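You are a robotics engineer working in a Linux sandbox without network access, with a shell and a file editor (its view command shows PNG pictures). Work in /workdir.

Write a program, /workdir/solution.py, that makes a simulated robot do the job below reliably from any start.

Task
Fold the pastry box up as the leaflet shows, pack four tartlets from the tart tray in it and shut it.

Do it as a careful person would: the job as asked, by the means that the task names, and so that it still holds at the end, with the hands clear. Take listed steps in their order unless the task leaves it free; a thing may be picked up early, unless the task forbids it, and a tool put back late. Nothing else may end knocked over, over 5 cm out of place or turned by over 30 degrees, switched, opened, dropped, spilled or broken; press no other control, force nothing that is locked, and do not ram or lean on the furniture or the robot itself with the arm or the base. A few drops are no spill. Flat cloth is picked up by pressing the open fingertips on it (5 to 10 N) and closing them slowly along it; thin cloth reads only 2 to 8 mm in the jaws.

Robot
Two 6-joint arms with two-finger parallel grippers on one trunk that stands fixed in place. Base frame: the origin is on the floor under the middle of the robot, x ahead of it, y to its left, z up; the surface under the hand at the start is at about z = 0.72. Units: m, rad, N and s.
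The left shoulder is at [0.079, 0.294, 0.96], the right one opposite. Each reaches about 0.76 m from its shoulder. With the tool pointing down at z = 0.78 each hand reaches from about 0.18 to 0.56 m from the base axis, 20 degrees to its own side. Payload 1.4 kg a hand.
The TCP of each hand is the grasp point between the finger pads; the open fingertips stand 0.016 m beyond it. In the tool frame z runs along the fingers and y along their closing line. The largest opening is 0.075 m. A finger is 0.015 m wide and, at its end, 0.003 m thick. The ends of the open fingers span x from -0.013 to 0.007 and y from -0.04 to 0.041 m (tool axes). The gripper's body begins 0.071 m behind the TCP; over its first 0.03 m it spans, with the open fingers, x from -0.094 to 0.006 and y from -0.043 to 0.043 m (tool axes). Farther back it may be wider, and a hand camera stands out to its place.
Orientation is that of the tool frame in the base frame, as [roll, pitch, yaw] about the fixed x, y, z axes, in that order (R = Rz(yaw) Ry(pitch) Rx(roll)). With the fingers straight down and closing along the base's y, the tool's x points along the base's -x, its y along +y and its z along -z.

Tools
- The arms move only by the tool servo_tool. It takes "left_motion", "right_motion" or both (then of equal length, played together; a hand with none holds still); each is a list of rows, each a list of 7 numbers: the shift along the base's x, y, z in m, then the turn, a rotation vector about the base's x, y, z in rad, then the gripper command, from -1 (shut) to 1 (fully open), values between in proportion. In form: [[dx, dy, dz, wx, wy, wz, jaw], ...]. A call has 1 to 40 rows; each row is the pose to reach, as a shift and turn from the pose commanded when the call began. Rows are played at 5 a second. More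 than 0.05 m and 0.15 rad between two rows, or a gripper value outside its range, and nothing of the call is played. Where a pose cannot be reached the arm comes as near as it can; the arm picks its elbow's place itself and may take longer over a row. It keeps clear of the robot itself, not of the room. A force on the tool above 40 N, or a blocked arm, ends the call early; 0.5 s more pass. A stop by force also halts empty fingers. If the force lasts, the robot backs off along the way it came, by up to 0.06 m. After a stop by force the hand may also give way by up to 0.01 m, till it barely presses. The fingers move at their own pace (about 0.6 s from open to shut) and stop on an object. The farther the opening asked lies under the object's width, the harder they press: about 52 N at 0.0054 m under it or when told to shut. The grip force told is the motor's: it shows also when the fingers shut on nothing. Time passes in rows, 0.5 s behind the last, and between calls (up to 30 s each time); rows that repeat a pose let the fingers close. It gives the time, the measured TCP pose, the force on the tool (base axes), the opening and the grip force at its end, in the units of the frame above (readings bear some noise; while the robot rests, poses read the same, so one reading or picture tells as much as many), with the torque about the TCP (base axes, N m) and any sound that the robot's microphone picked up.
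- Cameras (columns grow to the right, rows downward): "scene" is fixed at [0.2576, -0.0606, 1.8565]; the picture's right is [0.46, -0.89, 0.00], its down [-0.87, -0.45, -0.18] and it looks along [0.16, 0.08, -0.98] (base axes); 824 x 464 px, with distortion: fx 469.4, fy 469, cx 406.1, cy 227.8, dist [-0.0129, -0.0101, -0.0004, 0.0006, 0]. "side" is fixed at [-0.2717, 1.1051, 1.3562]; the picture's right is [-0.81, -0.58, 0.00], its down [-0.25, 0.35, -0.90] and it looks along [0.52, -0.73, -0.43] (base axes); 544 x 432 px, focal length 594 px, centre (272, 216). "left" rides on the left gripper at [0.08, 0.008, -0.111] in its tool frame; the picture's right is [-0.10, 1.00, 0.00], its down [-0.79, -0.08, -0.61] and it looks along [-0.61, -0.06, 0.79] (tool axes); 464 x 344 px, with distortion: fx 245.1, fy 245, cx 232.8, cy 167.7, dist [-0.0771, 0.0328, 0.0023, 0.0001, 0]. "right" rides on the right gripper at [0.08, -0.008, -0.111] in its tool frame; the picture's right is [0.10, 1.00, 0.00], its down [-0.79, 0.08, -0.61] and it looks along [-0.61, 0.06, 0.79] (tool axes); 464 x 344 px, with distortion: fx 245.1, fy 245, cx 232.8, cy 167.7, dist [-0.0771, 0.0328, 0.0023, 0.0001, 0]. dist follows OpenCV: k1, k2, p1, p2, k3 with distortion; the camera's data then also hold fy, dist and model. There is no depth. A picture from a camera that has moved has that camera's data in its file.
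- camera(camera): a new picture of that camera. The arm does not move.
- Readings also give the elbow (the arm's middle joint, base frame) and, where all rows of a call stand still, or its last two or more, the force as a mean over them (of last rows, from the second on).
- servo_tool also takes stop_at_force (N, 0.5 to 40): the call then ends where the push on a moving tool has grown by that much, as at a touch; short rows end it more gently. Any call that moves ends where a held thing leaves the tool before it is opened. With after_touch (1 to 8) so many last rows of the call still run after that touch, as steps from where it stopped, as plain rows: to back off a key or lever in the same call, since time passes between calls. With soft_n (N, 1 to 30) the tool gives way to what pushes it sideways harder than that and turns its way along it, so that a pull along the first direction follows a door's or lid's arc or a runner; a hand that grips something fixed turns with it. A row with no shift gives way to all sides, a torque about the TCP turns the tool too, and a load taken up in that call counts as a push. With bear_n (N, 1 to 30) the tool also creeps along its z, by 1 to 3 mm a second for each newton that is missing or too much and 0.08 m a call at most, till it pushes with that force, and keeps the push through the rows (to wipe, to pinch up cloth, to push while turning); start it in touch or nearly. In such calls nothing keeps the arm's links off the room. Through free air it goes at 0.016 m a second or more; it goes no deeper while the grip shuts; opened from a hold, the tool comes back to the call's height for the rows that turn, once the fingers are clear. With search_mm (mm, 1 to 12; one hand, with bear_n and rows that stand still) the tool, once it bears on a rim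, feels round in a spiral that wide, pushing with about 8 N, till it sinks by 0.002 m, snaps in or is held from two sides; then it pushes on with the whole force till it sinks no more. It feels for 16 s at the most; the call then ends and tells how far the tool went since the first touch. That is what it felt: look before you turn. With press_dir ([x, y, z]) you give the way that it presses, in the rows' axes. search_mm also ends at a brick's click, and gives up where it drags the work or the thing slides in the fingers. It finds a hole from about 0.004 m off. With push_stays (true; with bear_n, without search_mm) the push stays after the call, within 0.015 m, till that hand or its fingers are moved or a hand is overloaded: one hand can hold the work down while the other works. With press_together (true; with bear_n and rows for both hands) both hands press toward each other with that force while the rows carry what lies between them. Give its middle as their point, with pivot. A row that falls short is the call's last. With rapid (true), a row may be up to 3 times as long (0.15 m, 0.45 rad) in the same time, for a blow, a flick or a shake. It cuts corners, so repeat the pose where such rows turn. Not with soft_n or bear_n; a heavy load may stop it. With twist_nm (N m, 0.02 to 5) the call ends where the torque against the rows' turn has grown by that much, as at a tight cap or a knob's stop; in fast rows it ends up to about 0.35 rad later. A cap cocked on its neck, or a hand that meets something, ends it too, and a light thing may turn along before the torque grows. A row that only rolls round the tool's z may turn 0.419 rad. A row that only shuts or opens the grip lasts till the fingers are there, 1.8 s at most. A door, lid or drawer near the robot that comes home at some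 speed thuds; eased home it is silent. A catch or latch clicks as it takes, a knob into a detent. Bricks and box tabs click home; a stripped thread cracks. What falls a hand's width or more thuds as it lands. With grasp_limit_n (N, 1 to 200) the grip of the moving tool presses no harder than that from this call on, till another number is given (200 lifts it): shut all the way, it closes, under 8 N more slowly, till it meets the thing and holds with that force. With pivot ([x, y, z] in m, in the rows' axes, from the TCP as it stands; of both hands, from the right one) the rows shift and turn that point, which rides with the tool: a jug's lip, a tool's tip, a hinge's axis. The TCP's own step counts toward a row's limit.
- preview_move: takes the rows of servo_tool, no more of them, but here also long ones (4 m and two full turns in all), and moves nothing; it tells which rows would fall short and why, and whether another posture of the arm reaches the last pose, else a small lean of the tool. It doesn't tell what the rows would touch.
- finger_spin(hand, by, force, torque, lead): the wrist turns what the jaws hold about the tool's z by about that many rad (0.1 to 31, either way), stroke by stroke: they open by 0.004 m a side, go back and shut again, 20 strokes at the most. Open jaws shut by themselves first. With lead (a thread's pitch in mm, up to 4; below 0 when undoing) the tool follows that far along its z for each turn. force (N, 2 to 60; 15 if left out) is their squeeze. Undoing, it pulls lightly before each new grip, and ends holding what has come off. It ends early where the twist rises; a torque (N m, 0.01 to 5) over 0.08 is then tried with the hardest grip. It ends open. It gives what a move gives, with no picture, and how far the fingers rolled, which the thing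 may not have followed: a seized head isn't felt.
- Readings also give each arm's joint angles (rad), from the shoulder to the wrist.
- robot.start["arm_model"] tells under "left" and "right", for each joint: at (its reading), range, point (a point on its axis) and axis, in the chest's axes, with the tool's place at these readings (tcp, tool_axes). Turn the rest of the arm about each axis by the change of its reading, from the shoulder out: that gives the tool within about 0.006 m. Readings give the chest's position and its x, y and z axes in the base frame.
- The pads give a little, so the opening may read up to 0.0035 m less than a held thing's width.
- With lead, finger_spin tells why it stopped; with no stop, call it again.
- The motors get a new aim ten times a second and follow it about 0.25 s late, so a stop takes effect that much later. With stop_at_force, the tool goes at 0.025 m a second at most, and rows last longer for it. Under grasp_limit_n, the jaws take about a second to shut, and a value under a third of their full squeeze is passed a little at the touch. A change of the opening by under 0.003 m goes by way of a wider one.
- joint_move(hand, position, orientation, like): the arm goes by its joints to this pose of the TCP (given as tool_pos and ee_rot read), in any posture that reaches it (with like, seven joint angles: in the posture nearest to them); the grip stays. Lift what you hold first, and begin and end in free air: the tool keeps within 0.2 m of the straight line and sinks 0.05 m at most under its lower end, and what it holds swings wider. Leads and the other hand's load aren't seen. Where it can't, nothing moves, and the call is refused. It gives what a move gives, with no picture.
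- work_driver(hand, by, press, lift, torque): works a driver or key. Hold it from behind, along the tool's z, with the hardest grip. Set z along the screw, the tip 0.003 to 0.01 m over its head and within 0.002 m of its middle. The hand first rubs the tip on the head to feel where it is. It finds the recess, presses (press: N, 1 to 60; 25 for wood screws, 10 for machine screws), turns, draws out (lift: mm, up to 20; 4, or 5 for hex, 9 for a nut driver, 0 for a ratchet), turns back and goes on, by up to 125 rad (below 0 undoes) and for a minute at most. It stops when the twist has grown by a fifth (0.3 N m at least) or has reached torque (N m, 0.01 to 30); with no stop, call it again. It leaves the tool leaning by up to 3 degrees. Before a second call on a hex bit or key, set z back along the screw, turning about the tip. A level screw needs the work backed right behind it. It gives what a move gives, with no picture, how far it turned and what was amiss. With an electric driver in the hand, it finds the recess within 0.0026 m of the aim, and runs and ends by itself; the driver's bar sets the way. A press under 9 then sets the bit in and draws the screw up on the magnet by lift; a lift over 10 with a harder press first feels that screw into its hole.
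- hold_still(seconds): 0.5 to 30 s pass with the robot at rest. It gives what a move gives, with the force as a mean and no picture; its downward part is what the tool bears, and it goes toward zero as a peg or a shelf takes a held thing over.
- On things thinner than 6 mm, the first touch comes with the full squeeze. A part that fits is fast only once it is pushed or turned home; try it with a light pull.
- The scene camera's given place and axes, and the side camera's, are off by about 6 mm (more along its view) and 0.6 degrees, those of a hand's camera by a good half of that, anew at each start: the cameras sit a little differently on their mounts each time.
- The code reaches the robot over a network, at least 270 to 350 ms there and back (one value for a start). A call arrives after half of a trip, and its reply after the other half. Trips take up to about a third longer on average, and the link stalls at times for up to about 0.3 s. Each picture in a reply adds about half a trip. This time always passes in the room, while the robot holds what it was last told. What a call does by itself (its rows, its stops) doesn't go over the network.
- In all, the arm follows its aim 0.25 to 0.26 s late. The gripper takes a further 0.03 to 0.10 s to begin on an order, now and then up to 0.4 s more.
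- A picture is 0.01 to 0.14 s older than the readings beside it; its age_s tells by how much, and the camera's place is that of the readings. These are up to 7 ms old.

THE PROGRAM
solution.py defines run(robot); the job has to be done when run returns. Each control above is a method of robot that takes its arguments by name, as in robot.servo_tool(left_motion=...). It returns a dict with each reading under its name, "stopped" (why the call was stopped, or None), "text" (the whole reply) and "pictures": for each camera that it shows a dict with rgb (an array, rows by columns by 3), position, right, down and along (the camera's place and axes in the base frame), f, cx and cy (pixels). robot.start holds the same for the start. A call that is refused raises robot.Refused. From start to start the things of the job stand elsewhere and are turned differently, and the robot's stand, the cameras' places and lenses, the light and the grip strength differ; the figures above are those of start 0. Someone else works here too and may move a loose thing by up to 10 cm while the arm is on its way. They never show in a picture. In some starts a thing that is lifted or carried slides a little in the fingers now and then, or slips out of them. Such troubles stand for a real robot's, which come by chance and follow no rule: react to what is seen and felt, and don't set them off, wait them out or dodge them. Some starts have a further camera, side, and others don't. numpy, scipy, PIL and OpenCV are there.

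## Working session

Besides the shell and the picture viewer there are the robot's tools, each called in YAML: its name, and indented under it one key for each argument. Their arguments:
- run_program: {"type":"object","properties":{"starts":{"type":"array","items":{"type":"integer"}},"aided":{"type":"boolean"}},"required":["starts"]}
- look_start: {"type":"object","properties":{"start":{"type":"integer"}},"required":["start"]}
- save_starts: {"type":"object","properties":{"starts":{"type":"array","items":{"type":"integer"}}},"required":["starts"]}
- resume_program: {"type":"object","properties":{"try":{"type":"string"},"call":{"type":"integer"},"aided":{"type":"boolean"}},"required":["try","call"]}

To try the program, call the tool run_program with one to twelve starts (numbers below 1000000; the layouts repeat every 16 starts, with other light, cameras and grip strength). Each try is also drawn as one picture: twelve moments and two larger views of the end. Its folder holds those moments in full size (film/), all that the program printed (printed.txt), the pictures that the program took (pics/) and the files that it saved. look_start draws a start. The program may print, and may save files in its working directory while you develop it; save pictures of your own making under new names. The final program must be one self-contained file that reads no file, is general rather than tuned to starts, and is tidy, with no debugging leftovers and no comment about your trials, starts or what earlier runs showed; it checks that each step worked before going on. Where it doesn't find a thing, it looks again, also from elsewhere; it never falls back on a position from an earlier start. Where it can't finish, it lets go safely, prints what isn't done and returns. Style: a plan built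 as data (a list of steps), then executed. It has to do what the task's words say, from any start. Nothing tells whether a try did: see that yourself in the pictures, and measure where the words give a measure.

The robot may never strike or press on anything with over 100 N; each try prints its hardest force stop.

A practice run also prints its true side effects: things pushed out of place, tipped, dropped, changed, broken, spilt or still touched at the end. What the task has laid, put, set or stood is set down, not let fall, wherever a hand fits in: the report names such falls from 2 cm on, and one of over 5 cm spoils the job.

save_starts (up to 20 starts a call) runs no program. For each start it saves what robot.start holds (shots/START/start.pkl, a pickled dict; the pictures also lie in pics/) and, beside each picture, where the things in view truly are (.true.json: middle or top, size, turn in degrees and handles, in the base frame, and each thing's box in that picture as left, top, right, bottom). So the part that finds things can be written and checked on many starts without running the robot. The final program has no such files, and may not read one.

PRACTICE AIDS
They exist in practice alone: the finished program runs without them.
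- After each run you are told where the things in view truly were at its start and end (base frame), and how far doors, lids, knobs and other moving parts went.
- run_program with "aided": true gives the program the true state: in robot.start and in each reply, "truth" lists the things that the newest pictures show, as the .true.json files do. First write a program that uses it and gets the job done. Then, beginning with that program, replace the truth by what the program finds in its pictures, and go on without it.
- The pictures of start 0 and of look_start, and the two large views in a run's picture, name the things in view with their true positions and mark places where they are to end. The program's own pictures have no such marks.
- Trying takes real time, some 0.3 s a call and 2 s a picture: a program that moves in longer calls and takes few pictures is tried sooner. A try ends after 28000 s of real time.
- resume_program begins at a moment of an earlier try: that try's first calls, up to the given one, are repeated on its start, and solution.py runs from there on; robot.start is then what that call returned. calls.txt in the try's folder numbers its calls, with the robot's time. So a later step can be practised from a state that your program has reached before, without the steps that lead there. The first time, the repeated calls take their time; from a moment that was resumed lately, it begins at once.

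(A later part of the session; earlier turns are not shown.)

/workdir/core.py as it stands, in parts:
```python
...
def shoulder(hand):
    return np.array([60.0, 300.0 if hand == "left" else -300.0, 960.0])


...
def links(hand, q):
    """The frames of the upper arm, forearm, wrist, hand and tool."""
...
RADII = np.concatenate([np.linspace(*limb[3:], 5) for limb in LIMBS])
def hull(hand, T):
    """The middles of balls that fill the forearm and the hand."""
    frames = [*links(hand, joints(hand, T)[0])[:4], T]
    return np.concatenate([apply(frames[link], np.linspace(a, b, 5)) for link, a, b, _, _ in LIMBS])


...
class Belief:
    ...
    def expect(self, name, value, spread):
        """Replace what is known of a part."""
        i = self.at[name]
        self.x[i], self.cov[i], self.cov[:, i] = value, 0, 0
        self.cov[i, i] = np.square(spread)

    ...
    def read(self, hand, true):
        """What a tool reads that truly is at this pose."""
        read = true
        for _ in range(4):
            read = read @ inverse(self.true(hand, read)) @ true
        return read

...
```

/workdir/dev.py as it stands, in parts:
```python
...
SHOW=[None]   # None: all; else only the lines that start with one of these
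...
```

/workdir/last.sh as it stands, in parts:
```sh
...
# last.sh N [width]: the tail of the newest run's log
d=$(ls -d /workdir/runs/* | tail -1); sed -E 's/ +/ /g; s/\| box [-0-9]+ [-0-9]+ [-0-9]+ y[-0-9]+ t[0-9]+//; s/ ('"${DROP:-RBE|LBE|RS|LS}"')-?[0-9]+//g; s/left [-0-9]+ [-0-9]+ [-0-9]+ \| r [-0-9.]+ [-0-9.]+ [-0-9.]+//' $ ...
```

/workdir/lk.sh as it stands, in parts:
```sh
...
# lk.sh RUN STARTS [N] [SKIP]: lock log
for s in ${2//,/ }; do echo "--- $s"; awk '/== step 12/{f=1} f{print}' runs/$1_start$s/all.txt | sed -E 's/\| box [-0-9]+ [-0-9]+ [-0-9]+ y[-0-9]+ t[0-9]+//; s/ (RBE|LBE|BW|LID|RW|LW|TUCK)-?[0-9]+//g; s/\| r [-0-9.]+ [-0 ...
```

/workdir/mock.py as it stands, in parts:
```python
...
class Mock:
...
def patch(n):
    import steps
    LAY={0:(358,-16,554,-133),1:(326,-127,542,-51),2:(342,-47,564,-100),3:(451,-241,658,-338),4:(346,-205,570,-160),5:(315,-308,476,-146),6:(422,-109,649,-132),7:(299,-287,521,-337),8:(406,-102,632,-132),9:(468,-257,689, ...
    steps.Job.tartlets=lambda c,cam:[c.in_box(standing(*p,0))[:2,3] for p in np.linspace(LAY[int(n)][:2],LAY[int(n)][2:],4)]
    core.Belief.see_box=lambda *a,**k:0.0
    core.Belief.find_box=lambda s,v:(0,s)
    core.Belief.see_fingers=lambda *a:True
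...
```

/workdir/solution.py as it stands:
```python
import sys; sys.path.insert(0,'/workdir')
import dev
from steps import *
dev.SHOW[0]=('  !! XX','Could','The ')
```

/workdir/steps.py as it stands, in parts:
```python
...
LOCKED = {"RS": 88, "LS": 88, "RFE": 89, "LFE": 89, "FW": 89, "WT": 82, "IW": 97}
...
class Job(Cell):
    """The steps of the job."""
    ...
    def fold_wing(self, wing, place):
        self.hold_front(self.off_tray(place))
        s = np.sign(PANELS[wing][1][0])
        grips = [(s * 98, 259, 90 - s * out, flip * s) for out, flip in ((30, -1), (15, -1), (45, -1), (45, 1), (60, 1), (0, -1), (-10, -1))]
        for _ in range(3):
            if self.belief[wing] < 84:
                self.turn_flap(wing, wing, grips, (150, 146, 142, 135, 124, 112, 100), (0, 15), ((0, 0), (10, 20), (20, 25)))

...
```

```bash
cd /workdir; for s in 89 81 83 84 86 88 91 92 94; do echo "--- $s"; sed -n '/== step 20/,$p' runs/105_start$s/all.txt | grep -E 'touch|raw|aim|!!|found' | sed -E 's/ +/ /g; s/ (RBE|LBE|RFE|LFE|RS|LS|FW|WT|IW|RW|LW|BW)-?[0-9]+//g; s/left [-0-9]+ [-0-9]+ [-0-9]+ //; s/\| box [-0-9]+ [-0-9]+ [-0-9]+ y[-0-9]+ t[0-9]+//; s/\| r [-0-9.]+ [-0-9.]+ [-0-9.]+ F [-0-9]+//; s/ w7[0-9.]+//; s/^[0-9]+ //; s/LID/L/; s/TUCK/T/' | head -$([ $s = 89 ] && echo 36 || echo 11) | paste -sd'|' | sed 's/ *| */|/g'; done; sed -n '/def find_box/,/^    def /p' core.py; grep -n "def trunk_gap" -A16 core.py; grep -n "def hull" -B6 -A14 core.py
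```

```text
--- 89
touch -92 61 for -92 63  -4 2  L76 T80|raw -88 51  L79 T93|aim -82 57 has -88 51  -2 1  L79 T93|raw -83 49  L80 T105|aim -75 54 has -80 48  -3 0  L80 T112|raw -79 75  L70 T108|aim -76 69 has -77 78  -10 14  L69 T108|raw -78 64  L76 T109|aim -71 61 has -78 64  -7 4  L76 T109|raw -79 39  L85 T108|aim -73 37 has -79 37  -12 6  L85 T108|raw -84 37  L85 T107|aim -83 38 has -84 37  1 -0  L85 T107|raw -83 66  L75 T106|aim -85 49 has -82 71  -6 15  L73 T106|raw -81 73  L72 T106|aim -88 45 has -81 75  -4 16  L72 T106|!! 526 shut the lid failed: the fold did not stay|found 0.92 scene 376 66 3 L=125~2  LID50 T64|touch -94 61 for -88 59  -5 3  L75 T66|raw -83 50  L77 T92|aim -82 57 has -83 50  -2 0  L77 T92|raw -76 51  L77 T105|aim -75 54 has -74 52  -1 -0  L76 T108|raw -73 73  L71 T107|aim -76 69 has -73 75  -3 8  L71 T107|raw -73 58  L78 T108|aim -71 61 has -73 58  -7 2  L78 T108|raw -74 36  L86 T108|aim -73 37 has -74 37  -8 -0 g2  L86 T108|raw -83 37  L90 T98|aim -83 38 has -83 37  0 1  L90 T98|raw -86 43  L96 T83|aim -85 49 has -86 45  -4 0  L96 T83|raw -86 46  L96 T83|aim -88 45 has -86 46  3 6  L96 T83 
--- 81
touch -93 62 for -90 61  -3 2  L74 T60|raw -82 51  L74 T86|aim -82 57 has -82 51  -1 1  L74 T86|raw -76 53  L74 T98|aim -75 54 has -74 53  -2 1  L73 T102|raw -74 68  L73 T101|aim -76 69 has -75 69  -7 5  L74 T100|raw -73 55  L80 T103|aim -71 61 has -73 55  -4 1  L80 T103|raw -73 38  L85 T106|aim -73 37 has -73 38  -6 2  L85 T106 
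--- 83
touch -94 64 for -90 61  -5 4  L74 T60|raw -92 52  L77 T68|aim -82 57 has -92 52  -3 2  L77 T68|raw -78 48  L76 T99|aim -75 54 has -75 52  -1 -0  L75 T104|raw -73 73  L71 T105|aim -76 69 has -74 73  -5 7  L72 T104|raw -74 57  L79 T105|aim -71 61 has -74 57  -4 1  L79 T105|raw -74 38  L85 T107|aim -73 37 has -74 38  -6 4  L85 T107 
--- 84
touch -89 63 for -90 60  -3 1  L72 T65|raw -83 53  L74 T79|aim -82 57 has -83 53  0 2  L74 T79|raw -75 53  L71 T91|aim -75 54 has -75 53  -2 1  L71 T91|raw -74 65  L75 T101|aim -76 69 has -74 68  1 2  L75 T99|raw -72 53  L81 T102|aim -71 61 has -72 53  -5 0  L81 T102|raw -72 39  L86 T106|aim -73 37 has -72 39  -5 2  L86 T106 
--- 86
touch -88 64 for -90 61  -2 1  L71 T68|raw -81 54  L72 T84|aim -82 57 has -81 54  0 -1  L72 T84|raw -74 55  L70 T92|aim -75 54 has -73 55  -2 2  L70 T94|raw -73 67  L75 T103|aim -76 69 has -73 69  -1 5  L74 T103|raw -72 54  L80 T104|aim -71 61 has -72 54  -5 2  L80 T104|raw -72 35  L86 T106|aim -73 37 has -72 38  -7 -0  L85 T108 
--- 88
touch -89 62 for -90 60  -2 2  L72 T64|raw -84 53  L73 T77|aim -82 57 has -84 53  0 1  L73 T77|raw -76 54  L71 T90|aim -75 54 has -76 54  -2 1  L71 T90|raw -74 65  L74 T100|aim -76 69 has -74 67  1 3  L75 T99|raw -72 57  L79 T104|aim -71 61 has -72 57  -5 1  L79 T104|raw -72 37  L86 T106|aim -73 37 has -72 37  -6 2  L86 T106 
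--- 91
touch -92 63 for -90 61  -6 4  L73 T58|raw -88 52  L75 T70|aim -82 57 has -88 52  -1 1  L75 T70|raw -76 50  L74 T96|aim -75 54 has -75 52  -2 1  L73 T97|raw -72 76  L68 T100|aim -76 69 has -75 68  0 5  L76 T97|raw -74 53  L81 T100|aim -71 61 has -74 53  -8 1  L81 T100|raw -73 40  L86 T105|aim -73 37 has -74 39  -9 6  L86 T106 
--- 92
touch -92 65 for -91 62  -4 2  L72 T60|raw -86 54  L74 T76|aim -82 57 has -86 54  -2 0  L74 T76|raw -77 54  L72 T92|aim -75 54 has -75 54  -6 1  L72 T96|raw -70 73  L69 T110|aim -76 69 has -70 75  -6 9  L68 T110|raw -69 59  L75 T110|aim -71 61 has -69 59  -6 3  L75 T110|raw -70 36  L84 T110|aim -73 37 has -71 38  -4 1  L83 T111 
--- 94
touch -90 63 for -90 61  -1 1  L72 T67|raw -83 53  L74 T83|aim -82 57 has -83 53  1 0  L74 T83|raw -74 56  L70 T94|aim -75 54 has -73 54  -3 2  L70 T97|raw -70 71  L70 T110|aim -76 69 has -70 75  -2 9  L68 T110|raw -70 58  L76 T110|aim -71 61 has -70 58  -6 2  L76 T110|raw -70 35  L84 T110|aim -73 37 has -71 38  -6 1  L83 T112 
    def find_box(self, view):
        """Search a whole picture for the box. Returns the share that fits, and the new belief.

        A flat blank may lie either way round. A folded box looks much alike from all sides, and is taken to keep its turn.
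        """
        rows, fits = search_box(view, self.eye(view), panel_frames(self.x[-len(CREASES):]), self["box"][:2]), []
        if self["LS"] > 30:
            rows = rows[cos(rows[:, 3] - self["box"][2]) > 0.75]
        best = rows[rows[:, 0].argmax()]
        for row in [best, *sorted(rows[cos(rows[:, 3] - best[3]) < 0], key=lambda row: row[0])[-1:]]:
            belief = copy.deepcopy(self)
            belief.expect("box", row[1:], [12, 12, 4])
            fits.append((belief.see_box(view) * max(0, row[0]) / max(1, best[0]), belief))
        return max(fits, key=lambda fit: fit[0])


# ------------------------------------------------------------------ driving the robot

def finger(side, opening, x=0.0):
    """The end of a finger's inner face in the tool frame; side is the sign of its y."""
    return np.array([x, side * opening / 2, 16.0])


def finger_points(side, opening):
    """Points on a finger's faces in the tool frame, from its end up."""
    return np.array([(x, side * (opening / 2 + y), 16 - h) for h in np.arange(0, 70, 2.0)
                     for y in (0, 3 + 0.36 * h) for x in np.linspace(6, -9 - 0.75 * h, 4)])


def tool(at, heading, roll=0.0, pitch=0.0, point=finger(0, 0)):
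    """The tool pose that puts one of its points at a place.

    The camera's side faces the heading; the top leans by roll to the tool's +y and by pitch to the camera's side.
    """
    return shift(*at) @ turn(z=heading) @ turn(x=roll) @ turn(y=pitch) @ turn(x=180) @ shift(*-point)


# A leg of a path ends at a pose, with an opening (None: as before) and a force exerted at a tool point.
Leg = namedtuple("Leg", "pose jaw push point", defaults=(None, (0, 0, 0), (0, 0, 16)))


class Cell:
    """The robot and what is known of the room. Poses are true ones, in the box frame."""

    def __init__(self, robot):
139:def trunk_gap(balls):
140-    """How far the balls are from the trunk, and those of the hand from the arms' feet."""
141-    trunk = np.linalg.norm(np.maximum(balls[:, ::2] - [164, 876], 0), axis=1)
142-    foot = np.linalg.norm(np.maximum(abs(abs(balls) - shoulder("left")) - [0, 0, 80], 0), axis=1) - 62
143-    return min((trunk - RADII).min(), (foot - RADII)[10:].min())
144-
145-
146-def arm_gap(balls, others):
147-    return (np.linalg.norm(balls[:, None] - others, axis=2) - RADII[:, None] - RADII).min()
148-
149-
150-def pushing(hand, T, force, point):
151-    """The pose to command so that the soft arm, standing at T, exerts a force at a point of the tool."""
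152-    q = joints(hand, T)[0]
153-    tips = [apply(links(hand, q + dq)[-1], point) for dq in np.r_[[np.zeros(6)], 0.01 * np.eye(6)]]
154-    torque = (tips[1:] - tips[0]) / np.radians(0.01) / 1000 @ force
155-    return links(hand, q + np.degrees(torque / STIFFNESS))[-1] @ inverse(links(hand, q)[-1]) @ T
127-    (4, (-5, -22, -10), (-40, -42, -55), 8, 8),
128-    (4, (-5, 22, -10), (-40, 42, -55), 8, 8),
129-]
130-RADII = np.concatenate([np.linspace(*limb[3:], 5) for limb in LIMBS])
131-
132-
133:def hull(hand, T):
134-    """The middles of balls that fill the forearm and the hand."""
135-    frames = [*links(hand, joints(hand, T)[0])[:4], T]
136-    return np.concatenate([apply(frames[link], np.linspace(a, b, 5)) for link, a, b, _, _ in LIMBS])
137-
138-
139-def trunk_gap(balls):
140-    """How far the balls are from the trunk, and those of the hand from the arms' feet."""
141-    trunk = np.linalg.norm(np.maximum(balls[:, ::2] - [164, 876], 0), axis=1)
142-    foot = np.linalg.norm(np.maximum(abs(abs(balls) - shoulder("left")) - [0, 0, 80], 0), axis=1) - 62
143-    return min((trunk - RADII).min(), (foot - RADII)[10:].min())
144-
145-
146-def arm_gap(balls, others):
147-    return (np.linalg.norm(balls[:, None] - others, axis=2) - RADII[:, None] - RADII).min()
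```

```bash
cd /workdir; grep -h "^[0-9]* short" runs/*/all.txt | sed -E 's/ \|.*//' | awk '{print $10,$11,$12,$13,$14,$15}' | sort | uniq -c | sort -rn | head -20; grep -n "def links" -B14 -A40 core.py | head -120
```

```text
      5 -69 82 26 81 89 -2
      3 66 -15 136 67 56 -0
      3 66 -13 136 62 40 30
      3 66 -12 136 61 40 30
      3 64 -12 138 53 41 21
      3 64 -12 138 53 40 23
      3 64 -10 139 52 40 23
      3 63 -18 138 53 41 25
      3 63 -17 138 54 40 26
      3 63 -15 136 60 44 24
      3 62 -16 139 50 41 14
      3 61 -18 138 53 43 22
      3 58 -25 136 59 46 23
      3 55 -27 135 58 51 16
      3 -69 82 27 81 89 -2
      2 68 -10 137 62 38 34
      2 66 -9 140 50 40 23
      2 65 -11 139 53 39 24
      2 64 -15 141 49 43 24
      2 64 -13 137 59 38 31
91-    Q = turn(z=-azimuth) @ T
92-    out = np.degrees(np.arctan2(Q[0, 2], -Q[2, 2]))
93-    side = np.degrees(np.arcsin(np.clip(Q[1, 2], -1, 1)))
94-    r, v = np.hypot(w[0], w[1]) - 20 - WRIST * sin(out), w[2] + WRIST * cos(out)
95-    stretch = np.hypot(r, v)
96-    bend = np.degrees(np.arccos(np.clip(
97-        (stretch ** 2 - UPPER_ARM ** 2 - FOREARM ** 2) / (2 * UPPER_ARM * FOREARM), -1, 1)))
98-    lift = np.degrees(np.arctan2(r, v) - np.arctan2(FOREARM * sin(bend), UPPER_ARM + FOREARM * cos(bend)))
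99-    elbow = bend + 13.76
100-    M = (turn(y=-out) @ turn(x=side) @ turn(y=180)).T[:3, :3] @ Q[:3, :3]
101-    roll = np.degrees(np.arctan2(M[1, 0], M[0, 0]))
102-    return np.array([azimuth, lift, elbow, 180 - lift - elbow - out, 90 + side, roll]), stretch
103-
104-
105:def links(hand, q):
106-    """The frames of the upper arm, forearm, wrist, hand and tool."""
107-    upper = shift(*shoulder(hand)) @ turn(z=q[0]) @ shift(20) @ turn(y=q[1])
108-    fore = upper @ shift(z=UPPER_ARM) @ turn(y=q[2] - 90)
109-    wrist = fore @ shift(245, 0, 60) @ turn(y=q[3] - 90)
110-    palm = wrist @ shift(z=-WRIST) @ turn(x=q[4] - 90)
111-    return upper, fore, wrist, palm, palm @ turn(y=180) @ turn(z=q[5]) @ shift(*FLANGE)
112-
113-
114-def margin(hand, T):
115-    """How far a pose lies within the arm's range: below 0 it is out of reach."""
116-    q, stretch = joints(hand, T)
117-    return min((q - JOINT_LOW).min() - 2, (JOINT_HIGH - q).min() - 2, (498 - stretch) / 2)
118-
119-
120-LIMBS = [  # link, two points on it, the radius at each
121-    (1, (30, 0, 50), (225, 0, 62), 45, 30),
122-    (2, (-7, 0, 4), (69, 0, -72), 48, 35),
123-    (4, (-44, 0, -130), (-44, 0, -175), 32, 32),
124-    (4, (-15, 0, -101), (90, 0, -126), 8, 14),
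125-    (4, (-86, -52, -76), (-86, 52, -76), 10, 10),
126-    (4, (-5, -50, -85), (-5, 50, -85), 8, 8),
127-    (4, (-5, -22, -10), (-40, -42, -55), 8, 8),
128-    (4, (-5, 22, -10), (-40, 42, -55), 8, 8),
129-]
130-RADII = np.concatenate([np.linspace(*limb[3:], 5) for limb in LIMBS])
131-
132-
133-def hull(hand, T):
134-    """The middles of balls that fill the forearm and the hand."""
135-    frames = [*links(hand, joints(hand, T)[0])[:4], T]
136-    return np.concatenate([apply(frames[link], np.linspace(a, b, 5)) for link, a, b, _, _ in LIMBS])
137-
138-
139-def trunk_gap(balls):
140-    """How far the balls are from the trunk, and those of the hand from the arms' feet."""
141-    trunk = np.linalg.norm(np.maximum(balls[:, ::2] - [164, 876], 0), axis=1)
142-    foot = np.linalg.norm(np.maximum(abs(abs(balls) - shoulder("left")) - [0, 0, 80], 0), axis=1) - 62
143-    return min((trunk - RADII).min(), (foot - RADII)[10:].min())
144-
145-
```

```bash
cd /workdir; cat > t30.py <<'E'
from core import *
import subprocess,re,glob
Q=set()
for f in glob.glob('runs/*/all.txt'):
    L=open(f).read().split('\n')
    for i,l in enumerate(L):
        m=re.match(r'\d+ short (\S+) (\S+) (\S+) .* q (.*) want',l)
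        if m and "robot's body" in L[i-1] and 'left' in L[i-1]: Q.add(tuple(map(int,m.group(4).split()))+(int(m.group(3)),))
for q in sorted(Q)[::2]:
    T=links('left',np.array(q[:6],float))[-1]; b=hull('left',T)
    foot=np.linalg.norm(np.maximum(abs(abs(b)-shoulder('left'))-[0,0,80],0),axis=1)-62-RADII
    tr=np.linalg.norm(np.maximum(b[:,::2]-[164,876],0),axis=1)-RADII
    k=5+foot[5:].argmin()
    print(q,'tcp',T[:3,3].round(),'foot',k,b[k].round(),foot[k].round(),'hand',foot[10:].min().round(),'trunk',tr.argmin(),b[tr.argmin()].round(),tr.min().round())
E
python3 t30.py; sed -n 70,90p core.py
```

```text
(-69, 82, 26, 81, 89, -2, 207) tcp [ 218. -124.  748.] foot 20 [ 209. -233.  810.] 106.0 hand 106.0 trunk 25 [ 180. -160.  831.] 8.0
(11, 3, 157, -7, 73, -14, 30) tcp [307. 288. 790.] foot 19 [171. 278. 863.] 39.0 hand 39.0 trunk 19 [171. 278. 863.] -7.0
(60, -18, 140, 49, 41, 22, -47) tcp [243. 388. 933.] foot 19 [ 96. 368. 976.] 1.0 hand 1.0 trunk 29 [172. 452. 958.] 75.0
(60, -15, 137, 55, 43, 19, -49) tcp [237. 383. 936.] foot 19 [ 96. 362. 996.] -4.0 hand -4.0 trunk 35 [225. 403. 930.] 74.0
(62, -17, 138, 51, 40, 16, -48) tcp [245. 392. 943.] foot 19 [101. 362. 993.] -2.0 hand -2.0 trunk 29 [168. 451. 965.] 81.0
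(62, -17, 139, 52, 42, 25, -48) tcp [235. 392. 931.] foot 19 [ 89. 371. 979.] 1.0 hand 1.0 trunk 35 [225. 414. 926.] 71.0
(62, -17, 141, 48, 40, 24, -39) tcp [241. 393. 927.] foot 19 [ 93. 371. 968.] 2.0 hand 2.0 trunk 29 [169. 456. 951.] 67.0
(63, -16, 138, 52, 38, 22, -47) tcp [243. 393. 942.] foot 19 [ 96. 369. 984.] 2.0 hand 2.0 trunk 29 [169. 455. 962.] 78.0
(63, -16, 139, 51, 39, 19, -46) tcp [242. 391. 938.] foot 19 [ 97. 364. 985.] -3.0 hand -3.0 trunk 29 [166. 451. 958.] 74.0
(64, -16, 138, 53, 38, 22, -49) tcp [240. 393. 943.] foot 19 [ 94. 367. 986.] -1.0 hand -1.0 trunk 29 [165. 454. 962.] 78.0
(64, -15, 141, 49, 43, 24, -46) tcp [230. 398. 916.] foot 19 [ 86. 371. 968.] -0.0 hand -0.0 trunk 35 [218. 419. 911.] 57.0
(64, -13, 137, 59, 38, 31, -54) tcp [231. 383. 938.] foot 19 [ 83. 372. 983.] -1.0 hand -1.0 trunk 35 [221. 405. 930.] 71.0
(64, -12, 138, 53, 40, 23, -47) tcp [235. 394. 928.] foot 19 [ 92. 371. 981.] 2.0 hand 2.0 trunk 29 [162. 456. 949.] 65.0
(64, -12, 138, 53, 41, 21, -46) tcp [234. 394. 927.] foot 19 [ 92. 369. 984.] -0.0 hand -0.0 trunk 35 [222. 414. 920.] 64.0
(64, -10, 139, 52, 40, 23, -41) tcp [234. 391. 919.] foot 19 [ 91. 370. 975.] 1.0 hand 1.0 trunk 29 [161. 454. 940.] 56.0
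(65, -11, 139, 53, 39, 24, -43) tcp [233. 392. 924.] foot 19 [ 89. 369. 976.] -1.0 hand -1.0 trunk 29 [159. 454. 943.] 59.0
(65, -10, 139, 52, 39, 25, -41) tcp [234. 394. 920.] foot 19 [ 89. 373. 971.] 3.0 hand 3.0 trunk 29 [160. 457. 940.] 56.0
def cos(a):
    return np.cos(np.radians(a))


# ------------------------------------------------------------------ the arms

JOINT_LOW = np.degrees([-2.583, -1.536, 0.035, -1.536, 0.035, -2.059])
JOINT_HIGH = np.degrees([3.019, 2.059, 3.054, 1.536, 3.107, 2.059])
STIFFNESS = np.array([80, 80, 80, 10, 10, 10.0])  # N m / rad
FLANGE = np.array([44.0, 0.0, 166.3])
UPPER_ARM, FOREARM, WRIST = 264.0, 252.2, 74.0


def shoulder(hand):
    return np.array([60.0, 300.0 if hand == "left" else -300.0, 960.0])


def joints(hand, T):
    """The joint angles for a tool pose, and how far the arm is stretched."""
    w = apply(T, -FLANGE) - shoulder(hand)
    azimuth = np.degrees(np.arctan2(w[1], w[0]))
```

```bash
cd /workdir; sed -n '/== step 20/,$p' runs/105_start89/all.txt | sed -E 's/ +/ /g; s/ (RBE|LBE|RFE|LFE|RS|LS|FW|WT|IW)-?[0-9]+//g' | cut -c1-200 | sed -n '1,14p;29,50p'; cat > t31.py <<'E'
import sys,os,tempfile,io,contextlib
import mock,dev,steps
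from steps import *
dev.SHOW[0]=None
mock.patch(0)
class Stop(Exception): pass
def trial(place,wing,start,seed=None):
    m=mock.Mock(0); job=Job(m); job.mock=1
    b=job.belief
    b.expect('box',place,1)
    for k,v in dict(LOCKED,RBE=80,LBE=80,BW=41,LID=3,RW=89*(wing=='LW'),TUCK=0,LW=0).items(): b.expect(k,v,1)
    b.expect(wing,start,1)
    job.hold_front=lambda p:None; job.off_tray=lambda p:p
    def stop(*a,**k): raise Stop
    job.travel=stop
    buf=io.StringIO()
    with contextlib.redirect_stdout(buf):
        try: job.fold_wing(wing,place)
        except Stop: pass
        except Failed: pass
    return buf.getvalue().strip()[12:]
for p in eval(sys.argv[1]):
    print(p,'|',trial(p,'LW',0),'|',trial(p,'LW',71),flush=True)
E
(timeout 100 python3 t31.py "[(395,175,5),(410,175,5),(425,175,5),(410,150,5),(410,175,-5),(425,175,15),(410,200,5)]" > a.txt 2>&1 & timeout 100 python3 t31.py "[(410,125,5),(425,150,5),(410,150,-5),(410,150,15),(395,125,15),(425,200,15),(425,125,20)]" > b.txt 2>&1; wait); cat a.txt b.txt
```

```text
== step 20 pack [4] call 468 t1117 | box 4 -2 1 y0 t0 RW89 LW88 TUCK58 
choose right 180 45 0 slack 7
470 see 0.92 | box 2 -4 1 y-1 t0 BW42 
473 propped | r 0.3 -95.1 0.3 F -1 -3 16 w0.1 g44 | box 2 -2 1 y-1 t0 BW41 
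choose left 180 0 slack 17
475 see 0.74 TUCK=48~2 | box 4 -2 1 y-0 t0 RW89 TUCK58 
479 pushed | l 1.5 21.2 63.8 F -2 -1 1 w0.0 g40 | r 2.2 -95.4 0.4 F -1 -2 16 w0.1 g43 | box 1 1 1 y-0 t0 BW91 LID70 RW89 LW88 TUCK58 
choose right 180 10 slack 17
482 see 0.94 LID=72~2 TUCK=49~2 | box -0 -4 1 y-1 t0 BW91 LID71 RW89 LW88 TUCK58 
486 forked | l 0.7 18.4 64.1 F -1 -0 1 w0.0 g40 | r -1.7 -61.0 68.4 F -1 -0 1 w74.8 | box -0 -3 1 y-1 t0 BW90 LID76 RW89 LW88 TUCK58 
choose left 90 -26 0 slack 8
489 see 0.71 LBE=80~2 | box 1 -0 1 y-1 t0 BW90 LID76 TUCK58 
494 propped | l 1.4 95.0 2.6 F -3 3 16 w69.4 | box 1 -7 1 y-0 t0 BW91 LID75 TUCK68 
495 see 0.82 RBE=81~2 LBE=80~2 LID=77~1 TUCK=51~2 | box -3 -10 1 y-1 t0 BW91 LID75 TUCK68 
517 aim -85 49 has -82 71 left 1 3 -0 | r -3.5 -44.3 69.9 F -3 -6 15 w74.9 | box -3 -10 1 y-1 t0 BW90 LID73 RW89 LW88 TUCK106 
518 raw -81 73 | box -3 -10 1 y-1 t0 BW90 LID72 RW89 LW88 TUCK106 
521 aim -88 45 has -81 75 left 1 3 -0 | r -3.6 -43.5 72.6 F -0 -4 16 w74.9 | box -3 -10 1 y-1 t0 BW90 LID72 RW89 LW88 TUCK106 
choose right 10 slack 14
526 see 0.93 BW=76~1 LID=63~1 TUCK=63~4 | box 5 -2 1 y-0 t0 LID65 RW89 LW88 TUCK64 
 !! 526 shut the lid failed: the fold did not stay
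528 found 0.92 scene 376 66 3 LID=125~2 | box 5 1 1 y-0 t0 LID50 LW88 TUCK64 
choose left 0 slack 30
530 see 0.33 BW=43~2 LID=125~2 | box -5 -11 1 y-3 t0 BW82 LID72 RW89 LW88 TUCK64 
choose right 180 45 0 slack 7
533 see 0.42 LID=125~2 | box -5 -10 1 y-3 t0 LID51 RW89 
536 propped | r -0.8 -93.5 2.0 F -1 -2 17 w0.0 g41 | box -4 -1 1 y-1 t0 BW51 
choose left 180 0 slack 43
538 see 0.26 BW=43~2 LID=125~2 | box -5 -1 1 y-1 t0 BW61 LID57 RW89 LW88 TUCK64 
542 pushed | l 1.3 20.9 62.6 F 0 -1 1 w0.0 g43 | r -0.8 -93.5 2.0 F -1 -2 16 w0.0 g41 | box -8 1 1 y-1 t0 BW83 LID82 RW90 TUCK64 
choose right 180 0 slack 6
545 see 0.96 LID=74~2 | box 3 -5 1 y-1 t0 BW83 LID81 RW90 LW90 TUCK64 
549 forked | l 12.4 14.9 62.5 F -0 0 -0 w0.0 g43 | r -1.8 -57.9 67.2 F 2 1 -1 w74.6 | box 3 -5 1 y-1 t0 BW83 LID82 RW90 TUCK64 
choose left 90 -26 0 slack 8
552 see 0.76 LBE=79~1 | box 1 -3 1 y-1 t0 BW83 LID82 TUCK64 
557 propped | l 6.4 97.8 1.8 F -1 7 23 w69.6 | box 1 -4 1 y-1 t0 BW91 LID75 TUCK65 
558 see 0.87 RBE=81~2 LBE=79~1 LID=75~1 | box 3 -2 1 y-1 t0 BW91 LID75 TUCK65 
(395, 175, 5) | 135 15 0 0 -98 259 135 -1 slack 3 | 150 15 20 25 -98 259 105 1 slack 4
(410, 175, 5) | 124 15 0 0 -98 259 135 -1 slack 4 | 150 15 20 25 -98 259 105 1 slack 4
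(425, 175, 5) | 124 15 0 0 -98 259 135 -1 slack 4 | 150 15 10 20 -98 259 105 1 slack 4
(410, 150, 5) | 135 15 0 0 -98 259 135 -1 slack -0 | 150 15 10 20 -98 259 105 1 slack 4
(410, 175, -5) | 124 15 0 0 -98 259 135 -1 slack 4 | 124 0 0 0 -98 259 135 -1 slack 4
(425, 175, 15) | 150 0 0 0 -98 259 135 -1 slack -7 | 150 0 0 0 -98 259 120 1 slack 4
(410, 200, 5) | 124 15 0 0 -98 259 135 -1 slack 4 | 150 15 20 25 -98 259 105 1 slack 4
(410, 125, 5) | 100 0 20 25 -98 259 135 -1 slack -6 | 150 0 20 25 -98 259 105 1 slack 4
(425, 150, 5) | 124 15 0 0 -98 259 135 -1 slack 4 | 150 0 20 25 -98 259 105 1 slack 4
(410, 150, -5) | 124 15 0 0 -98 259 135 -1 slack 4 | 150 15 20 25 -98 259 105 1 slack 4
(410, 150, 15) | 100 15 20 25 -98 259 135 -1 slack -18 | 150 0 0 0 -98 259 120 1 slack 4
(395, 125, 15) | 112 15 10 20 -98 259 135 -1 slack -21 | 150 0 0 0 -98 259 120 1 slack 4
(425, 200, 15) | 100 0 20 25 -98 259 135 -1 slack -6 | 150 0 20 25 -98 259 105 1 slack 4
(425, 125, 20) | 146 15 0 0 -98 259 135 -1 slack -12 | 150 0 0 0 -98 259 120 1 slack 4
```

```bash
cd /workdir; cat > t32.py <<'E'
import re,glob
def g(l,n):
    m=re.search(r' '+n+r'(-?\d+)',l.split('| box')[1]) if '| box' in l else None
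    return int(m.group(1)) if m else 0
R=[]
for f in sorted(glob.glob('runs/*/all.txt'),key=lambda f:int(f.split('/')[1].split('_')[0])):
    if int(f.split('/')[1].split('_')[0])<80: continue
    L=open(f).read().split('\n')
    for i,l in enumerate(L):
        if re.match(r'choose \w+ (147|144|141|138|146|137) (76|84) ',l):
            c=[x for x in L[i:i+6] if ' clamped ' in x]; t=[x for x in L[i:i+6] if ' turned ' in x]
            if c and t and g(c[0],'RS')>g(c[0],'LS')+20 and g(c[0],'LS')<55:
                R.append((g(c[0],'RBE'),g(t[0],'RS'),g(t[0],'RBE'),re.search(r' w([\d.]+)',t[0]).group(1),f[5:-8],l[7:]))
for r in sorted(R)[-16:]: print(r)
E
python3 t32.py; (timeout 100 python3 t31.py "[(418,175,3),(408,167,6),(428,183,0),(428,167,6),(408,183,0),(408,183,6)]" > a.txt 2>&1 & timeout 100 python3 t31.py "[(428,167,0),(408,167,0),(428,183,6),(418,160,0),(435,175,3),(418,195,3)]" > b.txt 2>&1; wait); cat a.txt b.txt; for s in 89 92 94 95; do awk '/== step/{st=$3} /joint 6/{print FILENAME, st, prev} /^choose/{prev=$0}' runs/105_start$s/all.txt; done
```

```text
(35, 148, -28, '2.0', '104_start72', 'left 147 84 -1 15 0 slack 4')
(36, 145, -25, '2.2', '105_start88', 'left 147 84 -1 15 0 slack 4')
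(36, 146, -28, '2.3', '104_start77', 'left 147 84 -1 15 0 slack 4')
(36, 146, -25, '2.0', '104_start64', 'left 147 76 -1 15 40 slack 3')
(40, 140, -12, '2.1', '103_start49', 'left 141 76 1 0 0 slack 6')
(40, 145, -25, '2.0', '104_start67', 'left 147 84 -1 15 0 slack 4')
(40, 146, -28, '2.0', '104_start65', 'left 147 76 -1 15 0 slack 4')
(40, 146, -28, '2.0', '105_start89', 'left 147 84 -1 15 0 slack 4')
(40, 147, -28, '2.0', '104_start73', 'left 147 84 -1 15 0 slack 4')
(41, 145, -25, '2.3', '100_start35', 'left 147 84 -1 15 0 slack 4')
(42, 146, -27, '2.1', '104_start68', 'left 147 76 -1 15 0 slack 4')
(42, 146, -26, '1.9', '105_start86', 'left 147 84 -1 15 0 slack 4')
(45, 112, 34, '6.6', '104_start77', 'left 147 84 -1 15 0 slack 4')
(45, 113, 34, '6.5', '105_start93', 'left 147 84 -1 15 0 slack 4')
(45, 140, -10, '2.3', '103_start61', 'left 141 76 -1 30 -40 slack 2')
(46, 146, -27, '2.3', '100_start45', 'left 147 84 -1 15 0 slack 4')
(418, 175, 3) | 124 15 0 0 -98 259 135 -1 slack 4 | 150 15 20 25 -98 259 105 1 slack 4
(408, 167, 6) | 124 15 0 0 -98 259 135 -1 slack 3 | 150 15 10 20 -98 259 105 1 slack 4
(428, 183, 0) | 124 15 0 0 -98 259 135 -1 slack 4 | 150 15 20 25 -98 259 105 1 slack 4
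(428, 167, 6) | 124 15 0 0 -98 259 135 -1 slack 4 | 150 15 10 20 -98 259 105 1 slack 4
(408, 183, 0) | 124 15 0 0 -98 259 135 -1 slack 4 | 150 15 20 25 -98 259 105 1 slack 4
(408, 183, 6) | 124 15 0 0 -98 259 135 -1 slack 4 | 150 15 20 25 -98 259 105 1 slack 4
(428, 167, 0) | 124 15 0 0 -98 259 135 -1 slack 4 | 150 15 20 25 -98 259 105 1 slack 4
(408, 167, 0) | 124 15 0 0 -98 259 135 -1 slack 4 | 150 15 20 25 -98 259 105 1 slack 4
(428, 183, 6) | 124 15 0 0 -98 259 135 -1 slack 4 | 150 15 10 20 -98 259 105 1 slack 4
(418, 160, 0) | 124 15 0 0 -98 259 135 -1 slack 4 | 150 15 20 25 -98 259 105 1 slack 4
(435, 175, 3) | 124 15 0 0 -98 259 135 -1 slack 4 | 150 15 20 25 -98 259 105 1 slack 4
(418, 195, 3) | 124 15 0 0 -98 259 135 -1 slack 4 | 150 15 20 25 -98 259 105 1 slack 4
runs/105_start89/all.txt 16 choose left 150 15 10 20 -98 259 105 1 slack 4
runs/105_start89/all.txt 16 choose left 150 15 10 20 -98 259 105 1 slack 4
runs/105_start92/all.txt 16 choose left 150 15 10 20 -98 259 105 1 slack 4
runs/105_start92/all.txt 16 choose left 150 15 10 20 -98 259 105 1 slack 4
runs/105_start94/all.txt 16 choose left 135 15 20 25 -98 259 120 1 slack 4
runs/105_start94/all.txt 16 choose left 150 15 20 25 -98 259 105 1 slack 4
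runs/105_start94/all.txt 16 choose left 150 15 20 25 -98 259 105 1 slack 4
runs/105_start95/all.txt 16 choose left 150 0 20 25 -98 259 105 1 slack 4
```

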